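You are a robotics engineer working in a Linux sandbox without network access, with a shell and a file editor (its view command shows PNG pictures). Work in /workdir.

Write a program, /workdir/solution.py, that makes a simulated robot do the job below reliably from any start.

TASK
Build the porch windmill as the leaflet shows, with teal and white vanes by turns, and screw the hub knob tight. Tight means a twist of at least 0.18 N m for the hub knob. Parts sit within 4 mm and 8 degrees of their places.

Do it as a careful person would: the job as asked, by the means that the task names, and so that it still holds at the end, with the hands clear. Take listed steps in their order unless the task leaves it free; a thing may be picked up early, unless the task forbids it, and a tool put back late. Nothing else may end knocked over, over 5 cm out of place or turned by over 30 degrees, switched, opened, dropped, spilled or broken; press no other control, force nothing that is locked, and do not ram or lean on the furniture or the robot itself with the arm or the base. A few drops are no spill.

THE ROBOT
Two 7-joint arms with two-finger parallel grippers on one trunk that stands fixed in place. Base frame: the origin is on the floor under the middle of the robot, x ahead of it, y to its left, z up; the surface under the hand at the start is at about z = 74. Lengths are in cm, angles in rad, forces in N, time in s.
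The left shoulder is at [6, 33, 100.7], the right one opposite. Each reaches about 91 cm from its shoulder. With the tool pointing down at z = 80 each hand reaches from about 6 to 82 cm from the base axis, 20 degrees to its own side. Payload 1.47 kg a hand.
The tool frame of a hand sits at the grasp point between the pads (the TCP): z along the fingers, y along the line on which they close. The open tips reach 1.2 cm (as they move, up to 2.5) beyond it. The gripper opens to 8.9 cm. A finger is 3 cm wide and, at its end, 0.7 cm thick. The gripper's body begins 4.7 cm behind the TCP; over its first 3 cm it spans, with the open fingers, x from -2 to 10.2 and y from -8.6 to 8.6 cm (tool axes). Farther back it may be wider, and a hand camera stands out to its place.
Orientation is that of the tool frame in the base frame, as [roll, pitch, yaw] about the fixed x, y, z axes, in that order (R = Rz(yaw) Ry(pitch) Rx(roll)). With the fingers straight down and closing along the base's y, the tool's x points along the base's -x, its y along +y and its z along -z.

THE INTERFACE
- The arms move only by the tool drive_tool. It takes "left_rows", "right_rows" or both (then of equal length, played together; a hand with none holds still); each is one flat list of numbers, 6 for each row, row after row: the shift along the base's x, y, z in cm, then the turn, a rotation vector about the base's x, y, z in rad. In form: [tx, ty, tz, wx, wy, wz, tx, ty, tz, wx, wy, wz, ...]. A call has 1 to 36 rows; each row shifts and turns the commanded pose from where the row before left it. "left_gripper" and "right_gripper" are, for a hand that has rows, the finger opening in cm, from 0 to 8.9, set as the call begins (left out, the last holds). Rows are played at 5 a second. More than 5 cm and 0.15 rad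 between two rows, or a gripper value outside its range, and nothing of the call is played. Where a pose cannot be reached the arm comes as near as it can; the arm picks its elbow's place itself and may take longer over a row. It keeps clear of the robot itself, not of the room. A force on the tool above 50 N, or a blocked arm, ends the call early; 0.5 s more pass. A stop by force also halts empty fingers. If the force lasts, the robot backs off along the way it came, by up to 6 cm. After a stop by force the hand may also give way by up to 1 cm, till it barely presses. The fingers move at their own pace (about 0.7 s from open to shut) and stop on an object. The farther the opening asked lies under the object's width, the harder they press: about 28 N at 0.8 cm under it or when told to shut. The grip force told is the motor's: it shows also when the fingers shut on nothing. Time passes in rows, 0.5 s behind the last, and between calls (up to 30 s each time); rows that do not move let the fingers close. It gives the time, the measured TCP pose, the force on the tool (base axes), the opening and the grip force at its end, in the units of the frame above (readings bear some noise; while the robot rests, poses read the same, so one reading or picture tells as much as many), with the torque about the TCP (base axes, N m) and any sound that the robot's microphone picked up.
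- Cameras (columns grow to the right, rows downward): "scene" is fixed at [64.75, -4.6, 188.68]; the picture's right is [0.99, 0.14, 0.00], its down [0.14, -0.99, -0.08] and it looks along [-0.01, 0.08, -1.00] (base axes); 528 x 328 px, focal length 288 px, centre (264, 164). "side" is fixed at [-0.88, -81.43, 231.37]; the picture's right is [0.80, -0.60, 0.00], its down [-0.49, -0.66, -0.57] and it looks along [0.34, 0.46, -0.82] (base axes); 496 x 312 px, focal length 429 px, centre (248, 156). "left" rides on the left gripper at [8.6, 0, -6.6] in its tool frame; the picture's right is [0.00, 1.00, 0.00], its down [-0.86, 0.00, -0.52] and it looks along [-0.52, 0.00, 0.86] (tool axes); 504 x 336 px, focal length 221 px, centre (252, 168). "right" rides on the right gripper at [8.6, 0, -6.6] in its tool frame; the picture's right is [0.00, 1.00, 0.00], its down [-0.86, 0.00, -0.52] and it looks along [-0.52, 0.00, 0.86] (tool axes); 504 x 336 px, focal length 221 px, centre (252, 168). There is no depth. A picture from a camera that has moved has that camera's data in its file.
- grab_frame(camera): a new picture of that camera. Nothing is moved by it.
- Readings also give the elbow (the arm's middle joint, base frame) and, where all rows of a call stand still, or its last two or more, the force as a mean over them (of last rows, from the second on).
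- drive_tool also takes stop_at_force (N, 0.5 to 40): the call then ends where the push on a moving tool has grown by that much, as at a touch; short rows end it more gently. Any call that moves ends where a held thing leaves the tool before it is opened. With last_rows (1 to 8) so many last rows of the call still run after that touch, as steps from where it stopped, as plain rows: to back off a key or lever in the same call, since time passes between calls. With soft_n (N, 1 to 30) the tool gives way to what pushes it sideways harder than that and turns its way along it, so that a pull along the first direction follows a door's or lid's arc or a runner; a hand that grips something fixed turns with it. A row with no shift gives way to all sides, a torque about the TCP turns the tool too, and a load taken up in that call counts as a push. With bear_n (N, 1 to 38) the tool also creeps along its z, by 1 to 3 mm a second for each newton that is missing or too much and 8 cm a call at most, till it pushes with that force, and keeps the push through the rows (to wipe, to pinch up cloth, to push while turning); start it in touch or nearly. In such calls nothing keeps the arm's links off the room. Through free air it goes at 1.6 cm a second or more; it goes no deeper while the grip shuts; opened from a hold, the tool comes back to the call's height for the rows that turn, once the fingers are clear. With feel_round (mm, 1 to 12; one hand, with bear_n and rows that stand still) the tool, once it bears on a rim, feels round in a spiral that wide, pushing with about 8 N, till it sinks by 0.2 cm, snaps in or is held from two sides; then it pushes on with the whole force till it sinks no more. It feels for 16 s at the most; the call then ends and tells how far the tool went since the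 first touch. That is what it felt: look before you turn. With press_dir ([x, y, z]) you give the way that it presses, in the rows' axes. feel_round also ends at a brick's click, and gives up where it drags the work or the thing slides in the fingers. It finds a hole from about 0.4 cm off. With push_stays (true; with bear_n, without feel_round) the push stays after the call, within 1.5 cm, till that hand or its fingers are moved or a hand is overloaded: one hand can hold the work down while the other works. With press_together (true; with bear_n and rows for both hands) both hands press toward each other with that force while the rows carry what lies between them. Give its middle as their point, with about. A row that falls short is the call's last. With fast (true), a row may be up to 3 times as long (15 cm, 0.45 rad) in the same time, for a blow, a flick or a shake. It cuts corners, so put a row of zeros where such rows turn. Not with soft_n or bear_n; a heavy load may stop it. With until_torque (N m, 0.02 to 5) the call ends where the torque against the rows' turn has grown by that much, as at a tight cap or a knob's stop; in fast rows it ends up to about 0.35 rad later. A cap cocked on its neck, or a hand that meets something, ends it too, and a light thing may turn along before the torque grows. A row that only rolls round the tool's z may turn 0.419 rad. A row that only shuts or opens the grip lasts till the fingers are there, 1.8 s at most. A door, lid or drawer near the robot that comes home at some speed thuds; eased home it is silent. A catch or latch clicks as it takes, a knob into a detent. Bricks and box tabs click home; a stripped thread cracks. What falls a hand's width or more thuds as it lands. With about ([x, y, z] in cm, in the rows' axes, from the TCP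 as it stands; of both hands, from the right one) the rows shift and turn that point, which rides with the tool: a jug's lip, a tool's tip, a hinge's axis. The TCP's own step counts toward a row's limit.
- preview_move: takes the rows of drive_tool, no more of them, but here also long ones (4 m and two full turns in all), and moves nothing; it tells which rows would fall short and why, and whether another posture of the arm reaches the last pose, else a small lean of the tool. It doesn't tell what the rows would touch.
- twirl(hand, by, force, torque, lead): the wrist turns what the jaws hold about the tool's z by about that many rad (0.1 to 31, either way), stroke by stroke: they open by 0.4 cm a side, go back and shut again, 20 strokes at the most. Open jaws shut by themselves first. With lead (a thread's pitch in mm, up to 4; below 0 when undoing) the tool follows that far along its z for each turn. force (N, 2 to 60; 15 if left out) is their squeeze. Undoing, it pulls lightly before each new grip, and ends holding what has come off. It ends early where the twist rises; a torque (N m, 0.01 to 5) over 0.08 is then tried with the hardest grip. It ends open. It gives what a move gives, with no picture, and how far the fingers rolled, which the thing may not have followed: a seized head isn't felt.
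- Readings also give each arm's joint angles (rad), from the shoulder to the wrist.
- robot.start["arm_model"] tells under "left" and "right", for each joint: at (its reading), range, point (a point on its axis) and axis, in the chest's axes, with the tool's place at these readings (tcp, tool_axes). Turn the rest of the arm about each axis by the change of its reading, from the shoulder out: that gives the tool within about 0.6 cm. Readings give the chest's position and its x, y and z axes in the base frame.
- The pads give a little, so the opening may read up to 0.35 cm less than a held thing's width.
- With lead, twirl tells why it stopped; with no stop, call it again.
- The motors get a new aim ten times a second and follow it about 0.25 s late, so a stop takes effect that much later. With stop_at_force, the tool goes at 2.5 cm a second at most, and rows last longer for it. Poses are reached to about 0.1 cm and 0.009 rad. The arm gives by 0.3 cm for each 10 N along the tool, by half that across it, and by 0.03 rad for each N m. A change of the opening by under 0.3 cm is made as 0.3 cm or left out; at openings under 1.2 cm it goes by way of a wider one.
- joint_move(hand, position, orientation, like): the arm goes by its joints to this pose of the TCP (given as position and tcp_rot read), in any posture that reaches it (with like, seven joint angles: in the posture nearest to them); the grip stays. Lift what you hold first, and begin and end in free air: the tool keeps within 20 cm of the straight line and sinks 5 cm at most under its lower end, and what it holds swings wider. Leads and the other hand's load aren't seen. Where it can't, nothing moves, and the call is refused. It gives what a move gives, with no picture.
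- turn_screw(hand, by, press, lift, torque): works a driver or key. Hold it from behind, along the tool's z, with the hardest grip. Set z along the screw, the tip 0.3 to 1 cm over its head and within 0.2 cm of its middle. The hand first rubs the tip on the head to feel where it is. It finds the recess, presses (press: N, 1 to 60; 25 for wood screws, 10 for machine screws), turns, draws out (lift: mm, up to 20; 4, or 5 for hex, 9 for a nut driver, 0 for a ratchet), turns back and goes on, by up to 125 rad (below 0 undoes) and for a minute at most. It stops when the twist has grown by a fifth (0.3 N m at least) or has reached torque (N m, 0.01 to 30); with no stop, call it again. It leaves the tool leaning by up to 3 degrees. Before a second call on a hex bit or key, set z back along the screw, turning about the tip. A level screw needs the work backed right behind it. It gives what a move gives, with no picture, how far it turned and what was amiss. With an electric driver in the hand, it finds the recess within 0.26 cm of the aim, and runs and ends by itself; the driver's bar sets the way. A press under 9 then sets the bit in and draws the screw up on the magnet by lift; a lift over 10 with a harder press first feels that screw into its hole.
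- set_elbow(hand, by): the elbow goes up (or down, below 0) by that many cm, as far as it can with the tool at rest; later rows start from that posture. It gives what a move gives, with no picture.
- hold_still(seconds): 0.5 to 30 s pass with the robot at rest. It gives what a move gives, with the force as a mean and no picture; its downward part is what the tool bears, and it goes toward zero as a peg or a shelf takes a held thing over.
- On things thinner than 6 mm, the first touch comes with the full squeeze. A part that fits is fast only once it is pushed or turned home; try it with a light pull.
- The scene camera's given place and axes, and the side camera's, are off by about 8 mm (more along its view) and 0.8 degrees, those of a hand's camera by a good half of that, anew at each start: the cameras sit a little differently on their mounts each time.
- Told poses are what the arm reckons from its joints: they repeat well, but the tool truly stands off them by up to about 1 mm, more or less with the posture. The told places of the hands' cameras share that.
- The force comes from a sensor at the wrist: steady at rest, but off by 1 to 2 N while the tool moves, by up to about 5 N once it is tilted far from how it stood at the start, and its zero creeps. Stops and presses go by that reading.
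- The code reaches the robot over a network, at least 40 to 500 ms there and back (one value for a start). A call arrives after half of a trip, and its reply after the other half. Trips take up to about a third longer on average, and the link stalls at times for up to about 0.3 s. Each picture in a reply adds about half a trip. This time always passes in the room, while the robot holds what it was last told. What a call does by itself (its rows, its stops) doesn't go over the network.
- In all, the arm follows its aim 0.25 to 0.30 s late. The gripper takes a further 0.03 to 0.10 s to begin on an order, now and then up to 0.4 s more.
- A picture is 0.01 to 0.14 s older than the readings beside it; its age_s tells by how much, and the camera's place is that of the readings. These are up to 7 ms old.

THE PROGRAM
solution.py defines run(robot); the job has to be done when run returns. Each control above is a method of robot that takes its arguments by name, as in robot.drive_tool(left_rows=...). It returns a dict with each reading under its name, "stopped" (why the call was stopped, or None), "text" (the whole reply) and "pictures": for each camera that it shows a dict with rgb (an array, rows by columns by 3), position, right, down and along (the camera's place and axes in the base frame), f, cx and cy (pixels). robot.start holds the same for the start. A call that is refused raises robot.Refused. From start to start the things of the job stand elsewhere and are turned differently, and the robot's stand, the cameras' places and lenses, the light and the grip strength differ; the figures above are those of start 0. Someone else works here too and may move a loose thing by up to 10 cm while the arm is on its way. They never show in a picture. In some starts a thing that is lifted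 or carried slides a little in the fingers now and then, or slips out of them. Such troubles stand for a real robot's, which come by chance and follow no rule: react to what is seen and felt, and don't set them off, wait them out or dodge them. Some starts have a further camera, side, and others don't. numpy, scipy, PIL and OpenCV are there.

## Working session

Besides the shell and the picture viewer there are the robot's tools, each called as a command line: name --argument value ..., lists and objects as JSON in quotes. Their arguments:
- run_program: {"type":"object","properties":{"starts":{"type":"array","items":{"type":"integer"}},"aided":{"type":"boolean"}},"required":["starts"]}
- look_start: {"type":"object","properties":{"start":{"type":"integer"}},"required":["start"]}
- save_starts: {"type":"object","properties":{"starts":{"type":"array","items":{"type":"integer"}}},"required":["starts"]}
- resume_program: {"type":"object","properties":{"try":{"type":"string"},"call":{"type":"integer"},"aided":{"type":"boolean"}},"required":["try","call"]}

Start 0 reads:
time_s: 0.0
left_position: [44.87, 24.59, 105.14]
left_tcp_rot: [-3.142, 0.0, -3.141]
left_ft_force: [0.0, 0.0, 0.0]
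left_wrist_torque: [0.0, 0.0, 0.0]
left_opening: 8.88
left_gripper_force: 0.0
left_joint angles: [1.215, -0.44, -0.82, 2.072, -0.323, 1.389, -2.637]
left_elbow: [6.39, 43.01, 128.71]
right_position: [43.58, -15.61, 103.51]
right_tcp_rot: [3.142, 0.0, -3.14]
right_ft_force: [0.0, 0.0, 0.0]
right_wrist_torque: [0.0, 0.0, 0.0]
right_opening: 8.88
right_gripper_force: 0.1
right_joint angles: [1.45, -0.368, -0.873, 2.068, -0.288, 1.326, -2.459]
right_elbow: [9.1, -40.8, 129.19]
chest position: [-0.01, 0.01, 100.7]
chest axes: [[1.0, 0.0004, 0.0], [-0.0004, 1.0, 0.0], [0.0, 0.0, 1.0]]
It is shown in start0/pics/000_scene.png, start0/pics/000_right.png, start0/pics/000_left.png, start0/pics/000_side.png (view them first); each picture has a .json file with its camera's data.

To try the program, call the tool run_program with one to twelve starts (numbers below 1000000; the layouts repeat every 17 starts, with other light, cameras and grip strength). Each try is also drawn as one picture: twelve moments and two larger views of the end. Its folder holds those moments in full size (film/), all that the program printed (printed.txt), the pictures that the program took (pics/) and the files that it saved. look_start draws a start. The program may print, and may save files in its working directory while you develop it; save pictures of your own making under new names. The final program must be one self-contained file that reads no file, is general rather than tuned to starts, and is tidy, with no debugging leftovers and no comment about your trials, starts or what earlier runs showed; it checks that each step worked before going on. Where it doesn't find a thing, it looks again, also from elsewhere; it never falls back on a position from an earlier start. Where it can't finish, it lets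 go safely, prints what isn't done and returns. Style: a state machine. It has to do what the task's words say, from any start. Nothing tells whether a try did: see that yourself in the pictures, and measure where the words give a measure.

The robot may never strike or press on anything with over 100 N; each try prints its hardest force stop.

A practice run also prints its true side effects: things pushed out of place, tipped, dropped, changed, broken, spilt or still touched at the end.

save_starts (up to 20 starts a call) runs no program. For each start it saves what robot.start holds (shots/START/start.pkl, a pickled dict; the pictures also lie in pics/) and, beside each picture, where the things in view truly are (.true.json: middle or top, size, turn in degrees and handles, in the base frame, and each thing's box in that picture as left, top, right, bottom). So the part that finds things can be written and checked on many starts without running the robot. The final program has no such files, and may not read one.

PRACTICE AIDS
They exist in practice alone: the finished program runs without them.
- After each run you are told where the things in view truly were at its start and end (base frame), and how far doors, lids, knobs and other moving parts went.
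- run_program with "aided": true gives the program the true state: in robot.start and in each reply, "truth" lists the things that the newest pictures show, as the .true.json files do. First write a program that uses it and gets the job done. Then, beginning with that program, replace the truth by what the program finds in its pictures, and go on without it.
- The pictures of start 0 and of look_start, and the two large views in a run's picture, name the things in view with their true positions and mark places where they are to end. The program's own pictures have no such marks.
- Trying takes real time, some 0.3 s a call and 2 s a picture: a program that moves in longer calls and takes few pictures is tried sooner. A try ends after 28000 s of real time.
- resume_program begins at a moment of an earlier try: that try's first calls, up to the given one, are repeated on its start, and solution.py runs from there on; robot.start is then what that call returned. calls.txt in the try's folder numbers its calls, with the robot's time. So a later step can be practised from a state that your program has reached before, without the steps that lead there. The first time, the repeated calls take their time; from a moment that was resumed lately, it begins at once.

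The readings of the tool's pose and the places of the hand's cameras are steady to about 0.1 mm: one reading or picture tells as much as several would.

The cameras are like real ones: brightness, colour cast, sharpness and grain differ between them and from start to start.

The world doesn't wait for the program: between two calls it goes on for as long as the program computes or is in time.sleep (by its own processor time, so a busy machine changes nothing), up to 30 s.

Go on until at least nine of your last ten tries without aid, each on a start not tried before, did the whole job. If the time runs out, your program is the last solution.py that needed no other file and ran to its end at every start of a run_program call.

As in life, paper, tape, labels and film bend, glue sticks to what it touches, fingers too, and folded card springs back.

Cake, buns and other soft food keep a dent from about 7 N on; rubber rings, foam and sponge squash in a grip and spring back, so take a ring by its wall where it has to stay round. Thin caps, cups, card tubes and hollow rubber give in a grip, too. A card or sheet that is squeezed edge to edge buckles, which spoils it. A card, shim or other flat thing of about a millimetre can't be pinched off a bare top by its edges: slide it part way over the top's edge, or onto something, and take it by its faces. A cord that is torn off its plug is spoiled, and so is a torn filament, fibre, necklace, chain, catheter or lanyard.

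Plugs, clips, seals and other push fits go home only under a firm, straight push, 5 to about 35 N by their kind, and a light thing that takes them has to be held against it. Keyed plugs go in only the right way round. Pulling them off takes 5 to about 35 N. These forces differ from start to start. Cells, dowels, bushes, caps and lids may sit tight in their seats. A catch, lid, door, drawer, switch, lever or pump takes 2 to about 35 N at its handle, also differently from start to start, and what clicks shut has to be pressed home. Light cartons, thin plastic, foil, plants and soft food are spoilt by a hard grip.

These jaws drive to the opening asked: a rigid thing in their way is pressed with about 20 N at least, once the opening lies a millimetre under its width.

```bash
cd /workdir; ls -laR . | head -50; nproc; free -g; python3 -V
```

```text
.:
total 16
drwxr-xr-x  4 agent agent 4096 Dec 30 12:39 .
drwxr-xr-x 22 root  root  4096 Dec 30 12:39 ..
drwxr-xr-x  2 agent agent 4096 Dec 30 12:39 pics
drwxr-xr-x  3 agent agent 4096 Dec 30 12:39 start0

./pics:
total 8
drwxr-xr-x 2 agent agent 4096 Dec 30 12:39 .
drwxr-xr-x 4 agent agent 4096 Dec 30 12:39 ..

./start0:
total 12
drwxr-xr-x 3 agent agent 4096 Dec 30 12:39 .
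drwxr-xr-x 4 agent agent 4096 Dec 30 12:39 ..
drwxr-xr-x 2 agent agent 4096 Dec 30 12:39 pics

./start0/pics:
total 1048
drwxr-xr-x 2 agent agent   4096 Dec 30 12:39 .
drwxr-xr-x 3 agent agent   4096 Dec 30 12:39 ..
-rw-r--r-- 1 agent agent    188 Jan  1  1970 000_left.json
-rw-r--r-- 1 agent agent 256443 Jan  1  1970 000_left.png
-rw-r--r-- 1 agent agent    194 Jan  1  1970 000_right.json
-rw-r--r-- 1 agent agent 252140 Jan  1  1970 000_right.png
-rw-r--r-- 1 agent agent    194 Jan  1  1970 000_scene.json
-rw-r--r-- 1 agent agent 260633 Jan  1  1970 000_scene.png
-rw-r--r-- 1 agent agent    196 Jan  1  1970 000_side.json
-rw-r--r-- 1 agent agent 273800 Jan  1  1970 000_side.png
2
               total        used        free      shared  buff/cache   available
Mem:               3           0           3           0           0           3
Swap:              0           0           0
Python 3.13.15
```

View /workdir/start0/pics/000_scene.png

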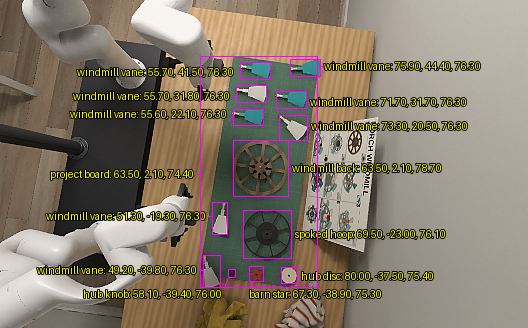

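View /workdir/start0/pics/000_right.png

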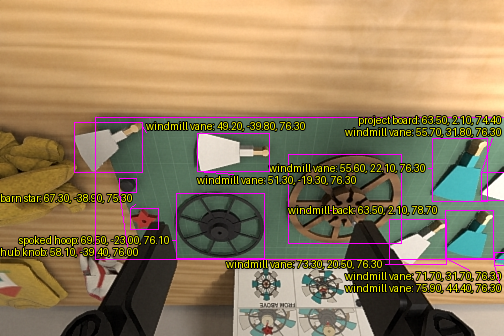

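View /workdir/start0/pics/000_left.png

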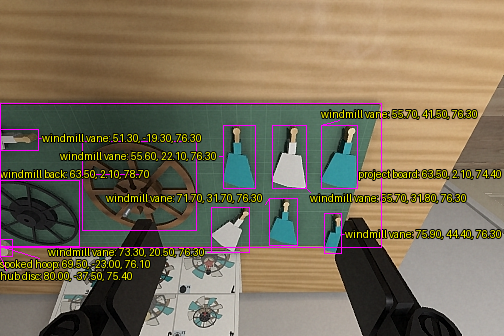

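View /workdir/start0/pics/000_side.png

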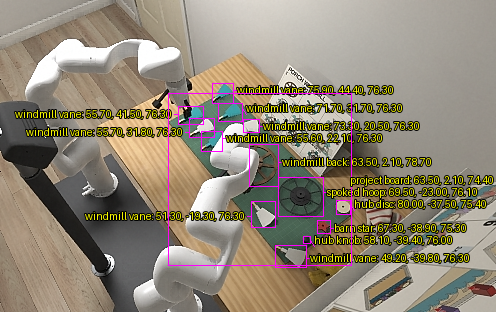

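save_starts --starts '[0,1,2,3,4,5,6,7,8,9,10,11,12,13,14,15,16]'

```text
shots/0: start.pkl, pics/000_scene.true.json, pics/000_right.true.json, pics/000_left.true.json, pics/000_side.true.json
shots/1: start.pkl, pics/000_scene.true.json, pics/000_right.true.json, pics/000_left.true.json, pics/000_side.true.json
shots/2: start.pkl, pics/000_scene.true.json, pics/000_right.true.json, pics/000_left.true.json, pics/000_side.true.json
shots/3: start.pkl, pics/000_scene.true.json, pics/000_right.true.json, pics/000_left.true.json, pics/000_side.true.json
shots/4: start.pkl, pics/000_scene.true.json, pics/000_right.true.json, pics/000_left.true.json, pics/000_side.true.json
shots/5: start.pkl, pics/000_scene.true.json, pics/000_right.true.json, pics/000_left.true.json, pics/000_side.true.json
shots/6: start.pkl, pics/000_scene.true.json, pics/000_right.true.json, pics/000_left.true.json, pics/000_side.true.json
shots/7: start.pkl, pics/000_scene.true.json, pics/000_right.true.json, pics/000_left.true.json, pics/000_side.true.json
shots/8: start.pkl, pics/000_scene.true.json, pics/000_right.true.json, pics/000_left.true.json, pics/000_side.true.json
shots/9: start.pkl, pics/000_scene.true.json, pics/000_right.true.json, pics/000_left.true.json, pics/000_side.true.json
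shots/10: start.pkl, pics/000_scene.true.json, pics/000_right.true.json, pics/000_left.true.json, pics/000_side.true.json
shots/11: start.pkl, pics/000_scene.true.json, pics/000_right.true.json, pics/000_left.true.json, pics/000_side.true.json
shots/12: start.pkl, pics/000_scene.true.json, pics/000_right.true.json, pics/000_left.true.json, pics/000_side.true.json
shots/13: start.pkl, pics/000_scene.true.json, pics/000_right.true.json, pics/000_left.true.json, pics/000_side.true.json
shots/14: start.pkl, pics/000_scene.true.json, pics/000_right.true.json, pics/000_left.true.json, pics/000_side.true.json
shots/15: start.pkl, pics/000_scene.true.json, pics/000_right.true.json, pics/000_left.true.json, pics/000_side.true.json
shots/16: start.pkl, pics/000_scene.true.json, pics/000_right.true.json, pics/000_left.true.json, pics/000_side.true.json
```

```bash
cd /workdir; cat start0/pics/*.json; python3 -c "import cv2, scipy, numpy, PIL; print(cv2.__version__, scipy.__version__, numpy.__version__, PIL.__version__)"; pip list 2>/dev/null
```

```text
{"position": [36.19, 24.63, 111.75], "right": [-0.0008, 1.0, 0.0011], "down": [0.8554, 0.0, 0.518], "along": [0.518, 0.0014, -0.8554], "f": 221.1, "cx": 252.0, "cy": 168.0, "age_s": 0.033}{"position": [34.85, -15.58, 110.19], "right": [-0.0017, 1.0, 0.0016], "down": [0.8552, 0.0006, 0.5182], "along": [0.5182, 0.0022, -0.8552], "f": 221.1, "cx": 252.0, "cy": 168.0, "age_s": 0.025}{"position": [64.75, -4.6, 188.68], "right": [0.9904, 0.1384, 0.0], "down": [0.1379, -0.9871, -0.0819], "along": [-0.0113, 0.0811, -0.9966], "f": 288.2, "cx": 264.0, "cy": 164.0, "age_s": 0.095}{"position": [-0.88, -81.43, 231.37], "right": [0.8023, -0.5969, 0.0], "down": [-0.4884, -0.6564, -0.575], "along": [0.3432, 0.4613, -0.8182], "f": 428.6, "cx": 248.0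, "cy": 156.0, "age_s": 0.057}4.12.0 1.16.1 2.3.5 12.3.0
```

```bash
cd /workdir; ls shots/0/pics shots/1/pics; cat shots/0/pics/000_scene.true.json; python3 -c "
import pickle
d=pickle.load(open('shots/0/start.pkl','rb'))
for k,v in d.items():
    if k=='pictures':
        for c,p in v.items(): print(c,{a:(b if a!='rgb' else b.shape) for a,b in p.items()})
    else: print(k,':',v)
"
```

```text
shots/0/pics:
000_left.json
000_left.png
000_left.true.json
000_right.json
000_right.png
000_right.true.json
000_scene.json
000_scene.png
000_scene.true.json
000_side.json
000_side.png
000_side.true.json

shots/1/pics:
000_left.json
000_left.png
000_left.true.json
000_right.json
000_right.png
000_right.true.json
000_scene.json
000_scene.png
000_scene.true.json
000_side.json
000_side.png
000_side.true.json
{"time_s": 0.0, "things": [{"name": "windmill back", "centre": [63.5, 2.1, 78.7], "size": [21.9, 21.9, 7.6], "yaw": -90.0, "tilt": 0, "foot_top_z": [74.9, 82.5], "box": [233, 140, 288, 196]}, {"name": "windmill vane", "centre": [55.6, 22.1, 76.3], "size": [12.2, 6.3, 2.7], "yaw": 0.0, "tilt": 0, "foot_top_z": [74.9, 77.6], "box": [233, 109, 263, 125]}, {"name": "windmill vane", "centre": [73.3, 20.5, 76.3], "size": [12.2, 6.3, 2.7], "yaw": -31.0, "tilt": 0, "foot_top_z": [74.9, 77.6], "box": [279, 115, 307, 140]}, {"name": "windmill vane", "centre": [55.7, 31.8, 76.3], "size": [12.2, 6.3, 2.7], "yaw": 0.0, "tilt": 0, "foot_top_z": [74.9, 77.6], "box": [236, 85, 266, 102]}, {"name": "windmill vane", "centre": [71.7, 31.7, 76.3], "size": [12.2, 6.3, 2.7], "yaw": 0.0, "tilt": 0, "foot_top_z": [74.9, 77.6], "box": [276, 91, 306, 108]}, {"name": "windmill vane", "centre": [55.7, 41.5, 76.3], "size": [12.2, 6.3, 2.7], "yaw": 0.0, "tilt": 0, "foot_top_z": [74.9, 77.6], "box": [240, 62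, 270, 79]}, {"name": "windmill vane", "centre": [75.9, 44.4, 76.3], "size": [12.2, 6.3, 2.7], "yaw": 12.0, "tilt": 0, "foot_top_z": [74.9, 77.6], "box": [290, 59, 320, 76]}, {"name": "windmill vane", "centre": [51.3, -19.3, 76.3], "size": [12.2, 6.3, 2.7], "yaw": -90.0, "tilt": 0, "foot_top_z": [74.9, 77.6], "box": [212, 202, 227, 234]}, {"name": "windmill vane", "centre": [49.2, -39.8, 76.3], "size": [12.2, 6.3, 2.7], "yaw": -65.0, "tilt": 0, "foot_top_z": [74.9, 77.6], "box": [203, 255, 220, 287]}, {"name": "spoked hoop", "centre": [69.5, -23.0, 76.1], "size": [18.5, 18.5, 2.4], "yaw": -90.0, "tilt": 0, "foot_top_z": [74.9, 77.3], "box": [243, 210, 291, 258]}, {"name": "hub disc", "centre": [80.0, -37.5, 75.4], "size": [5.8, 5.8, 1.0], "yaw": 176.0, "tilt": 0, "foot_top_z": [74.9, 75.9], "box": [281, 267, 297, 283]}, {"name": "barn star", "centre": [67.3, -38.9, 75.3], "size": [5.5, 5.2, 0.9], "yaw": 88.0, "tilt": 0, "foot_top_z": [74.9, 75.8], "box": [249, 266, 263, 281]}, {"name": "hub knob", "centre": [58.1, -39.4, 76.0], "size": [2.7, 2.7, 2.2], "yaw": 28.0, "tilt": 0, "foot_top_z": [74.9, 77.0], "box": [228, 269, 235, 277]}, {"name": "project board", "centre": [63.5, 2.1, 74.4], "size": [88.0, 35.0, 0.9], "yaw": -90.0, "tilt": 0, "foot_top_z": [74.0, 74.9], "box": [200, 56, 317, 287]}]}stopped : None
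text : time_s: 0.0
left_position: [44.87, 24.59, 105.14]
left_tcp_rot: [-3.142, 0.0, -3.141]
left_ft_force: [0.0, 0.0, 0.0]
left_wrist_torque: [0.0, 0.0, 0.0]
left_opening: 8.88
left_gripper_force: 0.0
left_joint angles: [1.215, -0.44, -0.82, 2.072, -0.323, 1.389, -2.637]
left_elbow: [6.39, 43.01, 128.71]
right_position: [43.58, -15.61, 103.51]
right_tcp_rot: [3.142, 0.0, -3.14]
right_ft_force: [0.0, 0.0, 0.0]
right_wrist_torque: [0.0, 0.0, 0.0]
right_opening: 8.88
right_gripper_force: 0.1
right_joint angles: [1.45, -0.368, -0.873, 2.068, -0.288, 1.326, -2.459]
right_elbow: [9.1, -40.8, 129.19]
chest position: [-0.01, 0.01, 100.7]
chest axes: [[1.0, 0.0004, 0.0], [-0.0004, 1.0, 0.0], [0.0, 0.0, 1.0]]
time_s : 0.0
left_position : [44.87, 24.59, 105.14]
left_tcp_rot : [-3.142, 0.0, -3.141]
left_ft_force : [0.0, 0.0, 0.0]
left_wrist_torque : [0.0, 0.0, 0.0]
left_opening : 8.88
left_gripper_force : 0.0
left_joint angles : [1.215, -0.44, -0.82, 2.072, -0.323, 1.389, -2.637]
left_elbow : [6.39, 43.01, 128.71]
right_position : [43.58, -15.61, 103.51]
right_tcp_rot : [3.142, 0.0, -3.14]
right_ft_force : [0.0, 0.0, 0.0]
right_wrist_torque : [0.0, 0.0, 0.0]
right_opening : 8.88
right_gripper_force : 0.1
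right_joint angles : [1.45, -0.368, -0.873, 2.068, -0.288, 1.326, -2.459]
right_elbow : [9.1, -40.8, 129.19]
chest position : [-0.01, 0.01, 100.7]
chest axes : [[1.0, 0.0004, 0.0], [-0.0004, 1.0, 0.0], [0.0, 0.0, 1.0]]
scene {'position': array([ 64.75,  -4.6 , 188.68]), 'right': array([0.9904, 0.1384, 0.    ]), 'down': array([ 0.1379, -0.9871, -0.0819]), 'along': array([-0.0113,  0.0811, -0.9966]), 'f': 288.2, 'cx': 264.0, 'cy': 164.0, 'age_s': 0.095, 'rgb': (328, 528, 3)}
right {'position': array([ 34.85, -15.58, 110.19]), 'right': array([-0.0017,  1.    ,  0.0016]), 'down': array([8.552e-01, 6.000e-04, 5.182e-01]), 'along': array([ 0.5182,  0.0022, -0.8552]), 'f': 221.1, 'cx': 252.0, 'cy': 168.0, 'age_s': 0.025, 'rgb': (336, 504, 3)}
left {'position': array([ 36.19,  24.63, 111.75]), 'right': array([-8.0e-04,  1.0e+00,  1.1e-03]), 'down': array([0.8554, 0.    , 0.518 ]), 'along': array([ 0.518 ,  0.0014, -0.8554]), 'f': 221.1, 'cx': 252.0, 'cy': 168.0, 'age_s': 0.033, 'rgb': (336, 504, 3)}
side {'position': array([ -0.88, -81.43, 231.37]), 'right': array([ 0.8023, -0.5969,  0.    ]), 'down': array([-0.4884, -0.6564, -0.575 ]), 'along': array([ 0.3432,  0.4613, -0.8182]), 'f': 428.6, 'cx': 248.0, 'cy': 156.0, 'age_s': 0.057, 'rgb': (312, 496, 3)}
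arm_model : {'left': {'at': [1.21527, -0.44017, -0.82118, 2.07153, -0.32271, 1.38998, -2.63737], 'range': [[-3.05433, 3.05433], [-2.02458, 2.05949], [-3.05433, 3.05433], [-0.05236, 3.15905], [-3.05433, 3.05433], [-1.65806, 3.10669], [-3.05433, 3.05433]], 'point': [[6.0, 33.0, 0.0], [6.0, 33.0, 0.0], [1.65, 44.7, 26.51], [6.38, 43.01, 28.03], [38.23, 28.25, 29.11], [38.23, 28.25, 29.11], [44.88, 24.57, 19.41]], 'axis': [[0.0, 0.0, -1.0], [0.9374, 0.3481, 0.0], [0.1483, -0.3994, -0.9047], [0.4082, 0.858, -0.3118], [-0.8614, 0.4752, 0.1797], [0.483, 0.8756, 0.0001], [-0.0001, 0.0, 1.0]], 'slides': [False, False, False, False, False, False, False], 'tcp': [44.88, 24.58, 4.43], 'tool_axes': [[-1.0, -0.0001, -0.0001], [-0.0001, 1.0, 0.0], [0.0001, 0.0, -1.0]]}, 'right': {'at': [1.45054, -0.36844, -0.87301, 2.06804, -0.2885, 1.3268, -2.45934], 'range': [[-3.05433, 3.05433], [-2.02458, 2.05949], [-3.05433, 3.05433], [-0.05236, 3.15905], [-3.05433, 3.05433], [-1.65806, 3.10669], [-3.05433, 3.05433]], 'point': [[6.0, -33.0, 0.0], [6.0, -33.0, 0.0], [4.73, -43.48, 27.33], [9.1, -40.84, 28.55], [37.66, -20.43, 27.48], [37.66, -20.43, 27.48], [43.55, -15.63, 17.78]], 'axis': [[0.0, 0.0, 1.0], [-0.9928, 0.12, 0.0], [-0.0432, -0.3576, 0.9329], [-0.5521, 0.7868, 0.276], [0.7524, 0.6128, -0.2416], [-0.6315, 0.7754, 0.0], [0.0, 0.0, -1.0]], 'slides': [False, False, False, False, False, False, False], 'tcp': [43.55, -15.63, 2.8], 'tool_axes': [[-1.0, -0.0013, 0.0], [-0.0013, 1.0, 0.0], [0.0, 0.0, -1.0]]}}
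```

```bash
cd /workdir; mkdir -p tmp; python3 -c "
from PIL import Image
for c in ['scene','left','right','side']:
    im=Image.open(f'shots/0/pics/000_{c}.png'); im.resize((im.width*3,im.height*3),Image.LANCZOS).save(f'tmp/s0_{c}.png')
"
```

```text
(no output)
```

View /workdir/tmp/s0_scene.png

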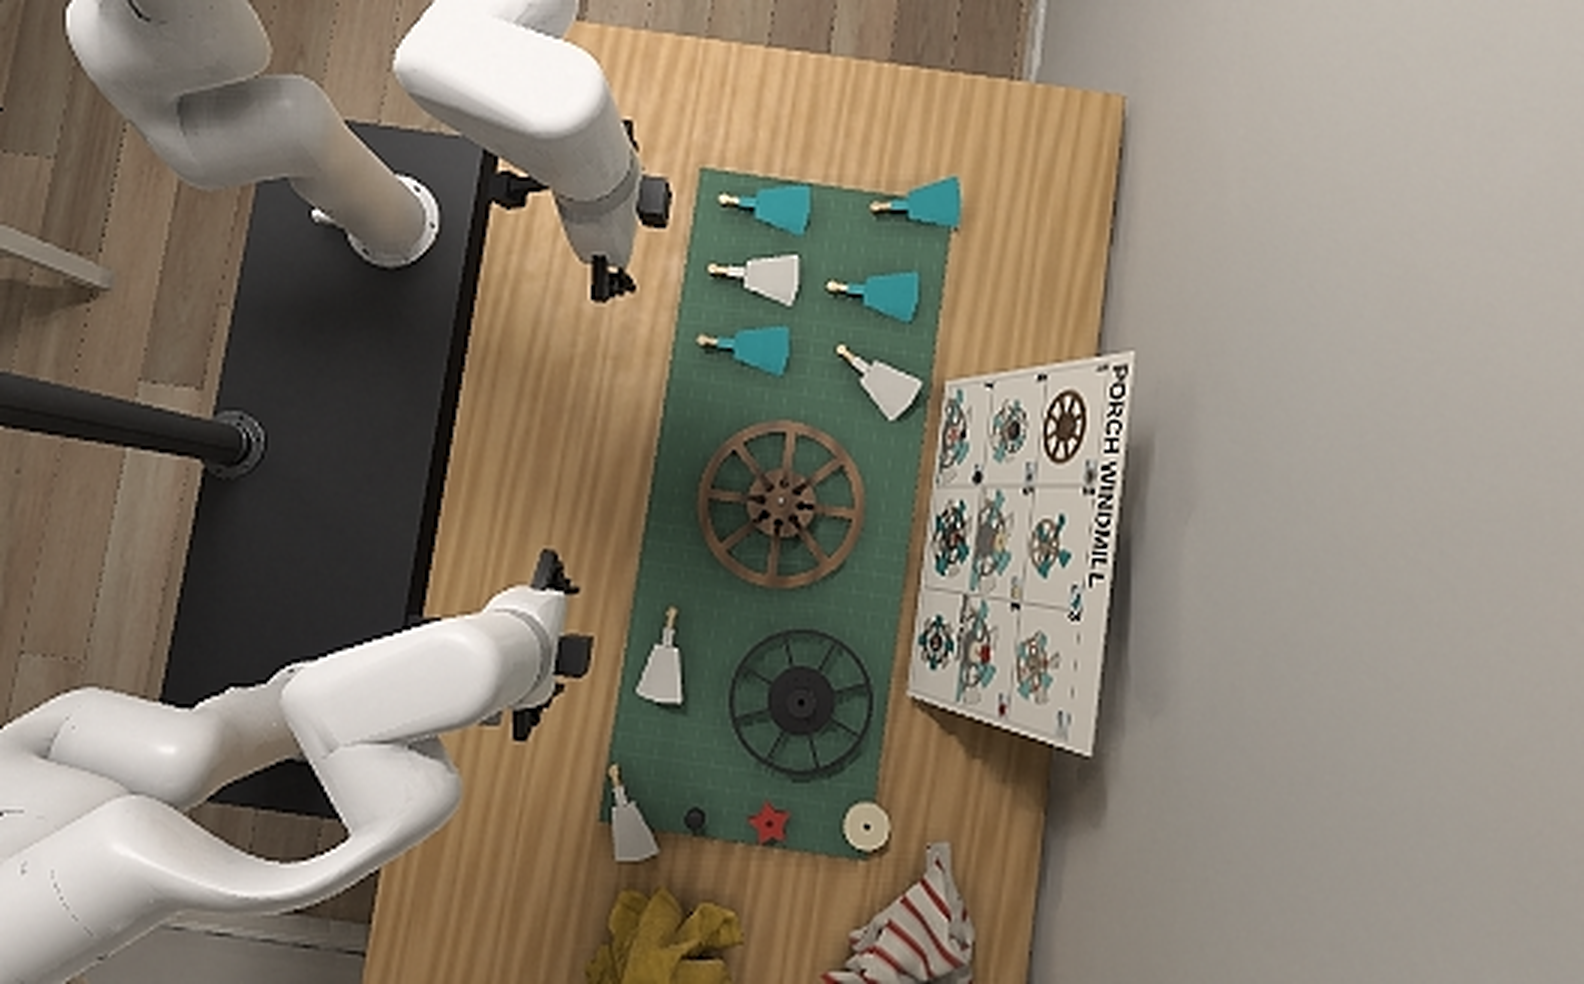

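View /workdir/tmp/s0_left.png

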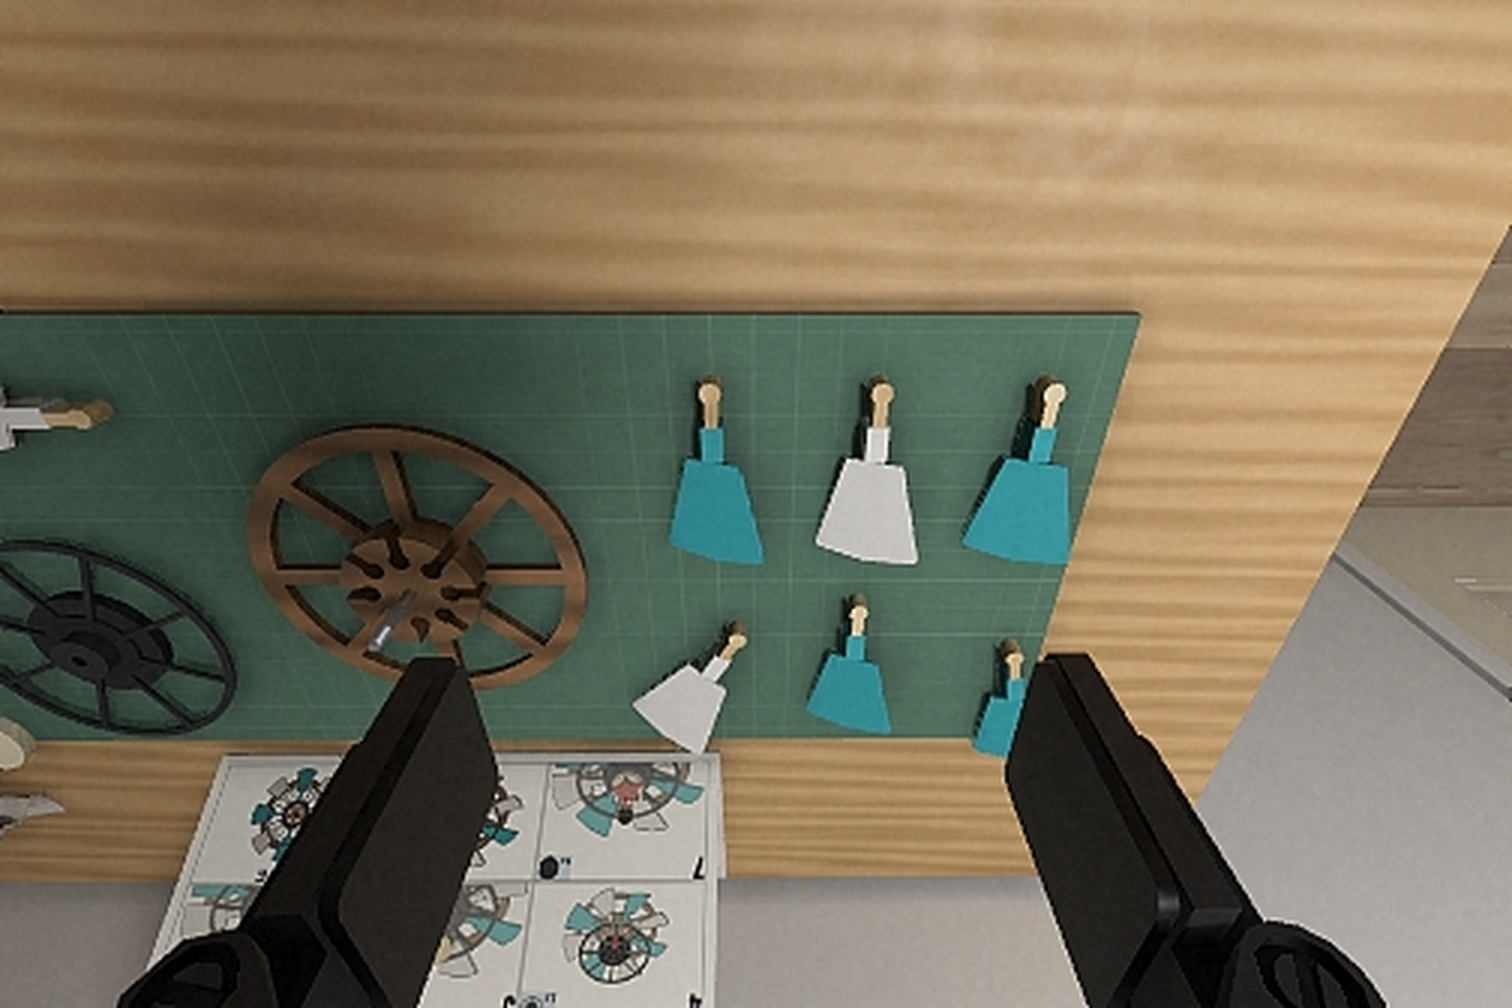

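View /workdir/tmp/s0_right.png

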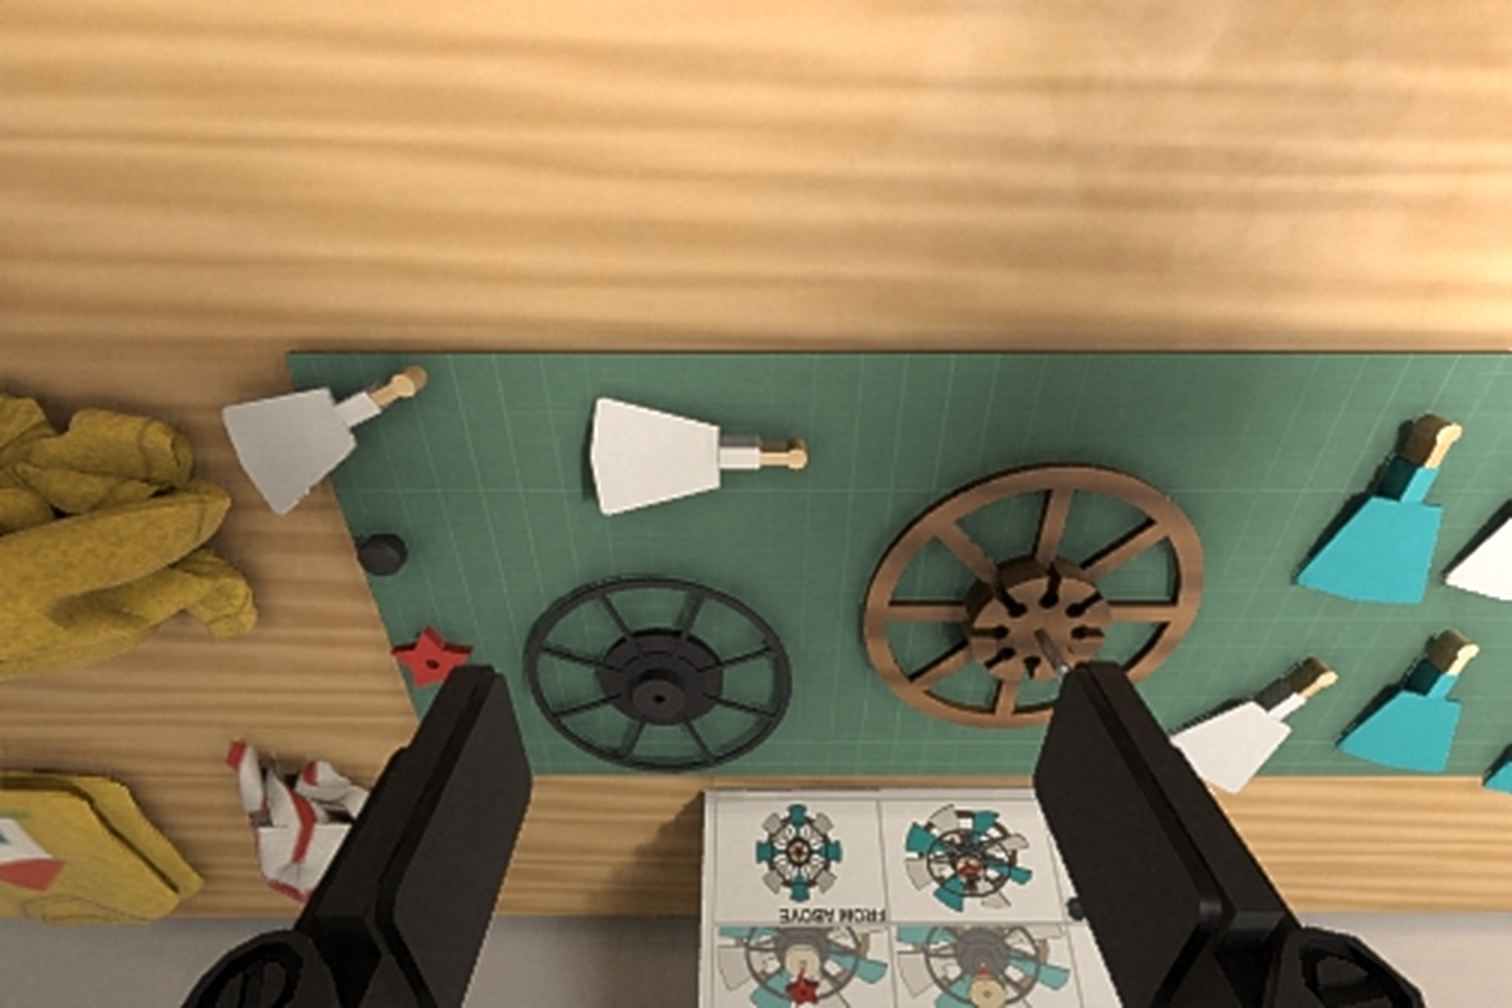

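```bash
cd /workdir; python3 -c "
from PIL import Image, ImageDraw
for k,(a,b) in enumerate([(0,9),(9,17)]):
    W=Image.new('RGB',(528*3,328*3))
    for i in range(a,b):
        im=Image.open(f'shots/{i}/pics/000_scene.png').convert('RGB'); ImageDraw.Draw(im).text((4,4),str(i),fill=(255,0,0))
        W.paste(im,((i-a)%3*528,(i-a)//3*328))
    W.save(f'tmp/scenes{k}.png')
"
python3 - <<'E'
import json,pickle,glob
for i in range(17):
    d=pickle.load(open(f'/workdir/shots/{i}/start.pkl','rb'))
    T={}
    print('---',i,list(d['pictures']),d['left_position'],d['right_position'],d['chest position'], [ (c,p['rgb'].shape,p['f']) for c,p in d['pictures'].items()])
    t=json.load(open(f'/workdir/shots/{i}/pics/000_scene.true.json'))['things']
    for x in t: print('  ',x['name'],x['centre'],x['size'],x['yaw'],x['tilt'], {k:v for k,v in x.items() if k not in('name','centre','size','yaw','tilt','box','foot_top_z')})
E
```

```text
--- 0 ['scene', 'right', 'left', 'side'] [44.87, 24.59, 105.14] [43.58, -15.61, 103.51] [-0.01, 0.01, 100.7] [('scene', (328, 528, 3), 288.2), ('right', (336, 504, 3), 221.1), ('left', (336, 504, 3), 221.1), ('side', (312, 496, 3), 428.6)]
   windmill back [63.5, 2.1, 78.7] [21.9, 21.9, 7.6] -90.0 0 {}
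   windmill vane [55.6, 22.1, 76.3] [12.2, 6.3, 2.7] 0.0 0 {}
   windmill vane [73.3, 20.5, 76.3] [12.2, 6.3, 2.7] -31.0 0 {}
   windmill vane [55.7, 31.8, 76.3] [12.2, 6.3, 2.7] 0.0 0 {}
   windmill vane [71.7, 31.7, 76.3] [12.2, 6.3, 2.7] 0.0 0 {}
   windmill vane [55.7, 41.5, 76.3] [12.2, 6.3, 2.7] 0.0 0 {}
   windmill vane [75.9, 44.4, 76.3] [12.2, 6.3, 2.7] 12.0 0 {}
   windmill vane [51.3, -19.3, 76.3] [12.2, 6.3, 2.7] -90.0 0 {}
   windmill vane [49.2, -39.8, 76.3] [12.2, 6.3, 2.7] -65.0 0 {}
   spoked hoop [69.5, -23.0, 76.1] [18.5, 18.5, 2.4] -90.0 0 {}
   hub disc [80.0, -37.5, 75.4] [5.8, 5.8, 1.0] 176.0 0 {}
   barn star [67.3, -38.9, 75.3] [5.5, 5.2, 0.9] 88.0 0 {}
   hub knob [58.1, -39.4, 76.0] [2.7, 2.7, 2.2] 28.0 0 {}
   project board [63.5, 2.1, 74.4] [88.0, 35.0, 0.9] -90.0 0 {}
--- 1 ['scene', 'right', 'left', 'side'] [58.3, 22.72, 99.35] [42.53, -18.31, 107.71] [-0.0, 0.03, 100.71] [('scene', (328, 528, 3), 325.6), ('right', (336, 504, 3), 221.1), ('left', (336, 504, 3), 221.1), ('side', (312, 496, 3), 299.3)]
   windmill back [63.0, -8.0, 78.7] [21.9, 21.9, 7.6] -90.0 0 {}
   windmill vane [55.0, 12.0, 76.3] [12.2, 6.3, 2.7] 0.0 0 {}
   windmill vane [71.0, 12.0, 76.3] [12.2, 6.3, 2.7] 0.0 0 {}
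   windmill vane [55.0, 21.7, 76.3] [12.2, 6.3, 2.7] 0.0 0 {}
   windmill vane [71.0, 21.7, 76.3] [12.2, 6.3, 2.7] 0.0 0 {}
   windmill vane [55.0, 31.4, 76.3] [12.2, 6.3, 2.7] 0.0 0 {}
   windmill vane [71.7, 33.6, 76.3] [12.2, 6.3, 2.7] -52.0 0 {}
   windmill vane [51.0, -29.5, 76.3] [12.2, 6.3, 2.7] -90.0 0 {}
   windmill vane [49.0, -48.6, 76.3] [12.2, 6.3, 2.7] 156.0 0 {}
   spoked hoop [69.2, -33.0, 76.1] [18.5, 18.5, 2.4] -90.0 0 {}
   hub disc [77.3, -47.9, 75.4] [5.8, 5.8, 1.0] 37.0 0 {}
   barn star [64.0, -52.2, 75.3] [5.5, 5.2, 0.9] -2.0 19 {}
   hub knob [59.0, -46.5, 76.0] [2.7, 2.7, 2.2] -90.0 0 {}
   project board [63.0, -8.0, 74.4] [88.0, 35.0, 0.9] -90.0 0 {}
--- 2 ['scene', 'right', 'left', 'side'] [48.03, 29.53, 103.39] [42.6, -17.97, 107.42] [-0.0, -0.0, 100.7] [('scene', (328, 528, 3), 322.5), ('right', (336, 504, 3), 221.1), ('left', (336, 504, 3), 221.1), ('side', (312, 496, 3), 428.6)]
   windmill back [61.0, 1.9, 78.7] [21.9, 21.9, 7.6] -88.0 0 {}
   windmill vane [52.3, 21.6, 76.3] [12.2, 6.3, 2.7] 2.0 0 {}
   windmill vane [69.6, 21.2, 76.3] [12.2, 6.3, 2.7] -22.0 0 {}
   windmill vane [52.0, 31.3, 76.3] [12.2, 6.3, 2.7] 2.0 0 {}
   windmill vane [68.0, 31.9, 76.3] [12.2, 6.3, 2.7] 2.0 0 {}
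   windmill vane [51.6, 41.0, 76.3] [12.2, 6.3, 2.7] 2.0 0 {}
   windmill vane [70.6, 45.4, 76.3] [12.2, 6.3, 2.7] -131.0 0 {}
   windmill vane [49.8, -20.0, 76.3] [12.2, 6.3, 2.7] -88.0 0 {}
   windmill vane [48.3, -34.5, 76.3] [12.2, 6.3, 2.7] -25.0 0 {}
   spoked hoop [68.1, -22.9, 76.1] [18.5, 18.5, 2.4] -88.0 0 {}
   hub disc [80.1, -37.7, 75.4] [5.8, 5.8, 1.0] -43.0 19 {}
   barn star [66.2, -37.7, 75.3] [5.5, 5.2, 0.9] -88.0 0 {}
   hub knob [58.3, -36.7, 76.0] [2.7, 2.7, 2.2] -88.0 0 {}
   project board [61.0, 1.9, 74.4] [88.0, 35.0, 0.9] -88.0 0 {}
--- 3 ['scene', 'right', 'left', 'side'] [42.04, 19.38, 105.83] [55.28, -32.06, 102.73] [-0.03, -0.01, 100.7] [('scene', (328, 528, 3), 344.2), ('right', (336, 504, 3), 221.1), ('left', (336, 504, 3), 221.1), ('side', (312, 496, 3), 428.6)]
   windmill back [62.4, -1.4, 78.7] [21.9, 21.9, 7.6] -88.0 0 {}
   windmill vane [53.8, 18.3, 76.3] [12.2, 6.3, 2.7] 2.0 0 {}
   windmill vane [69.8, 18.8, 76.3] [12.2, 6.3, 2.7] 2.0 0 {}
   windmill vane [53.5, 28.0, 76.3] [12.2, 6.3, 2.7] 2.0 0 {}
   windmill vane [69.5, 28.5, 76.3] [12.2, 6.3, 2.7] 2.0 0 {}
   windmill vane [53.2, 37.7, 76.3] [12.2, 6.3, 2.7] 2.0 0 {}
   windmill vane [70.6, 41.1, 76.3] [12.2, 6.3, 2.7] -85.0 0 {}
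   windmill vane [47.9, -27.3, 76.3] [12.2, 6.3, 2.7] 157.0 0 {}
   windmill vane [44.9, -41.4, 76.1] [12.2, 6.3, 2.7] 42.0 9 {}
   spoked hoop [69.3, -26.2, 76.1] [18.5, 18.5, 2.4] -88.0 0 {}
   hub disc [76.4, -40.5, 75.4] [5.8, 5.8, 1.0] -88.0 0 {}
   barn star [67.1, -43.6, 75.3] [5.5, 5.2, 0.9] -110.0 0 {}
   hub knob [67.7, -52.3, 75.1] [2.7, 2.7, 2.2] -106.0 0 {}Traceback (most recent call last):
  File "<stdin>", line 7, in <module>
KeyError: 'size'
```

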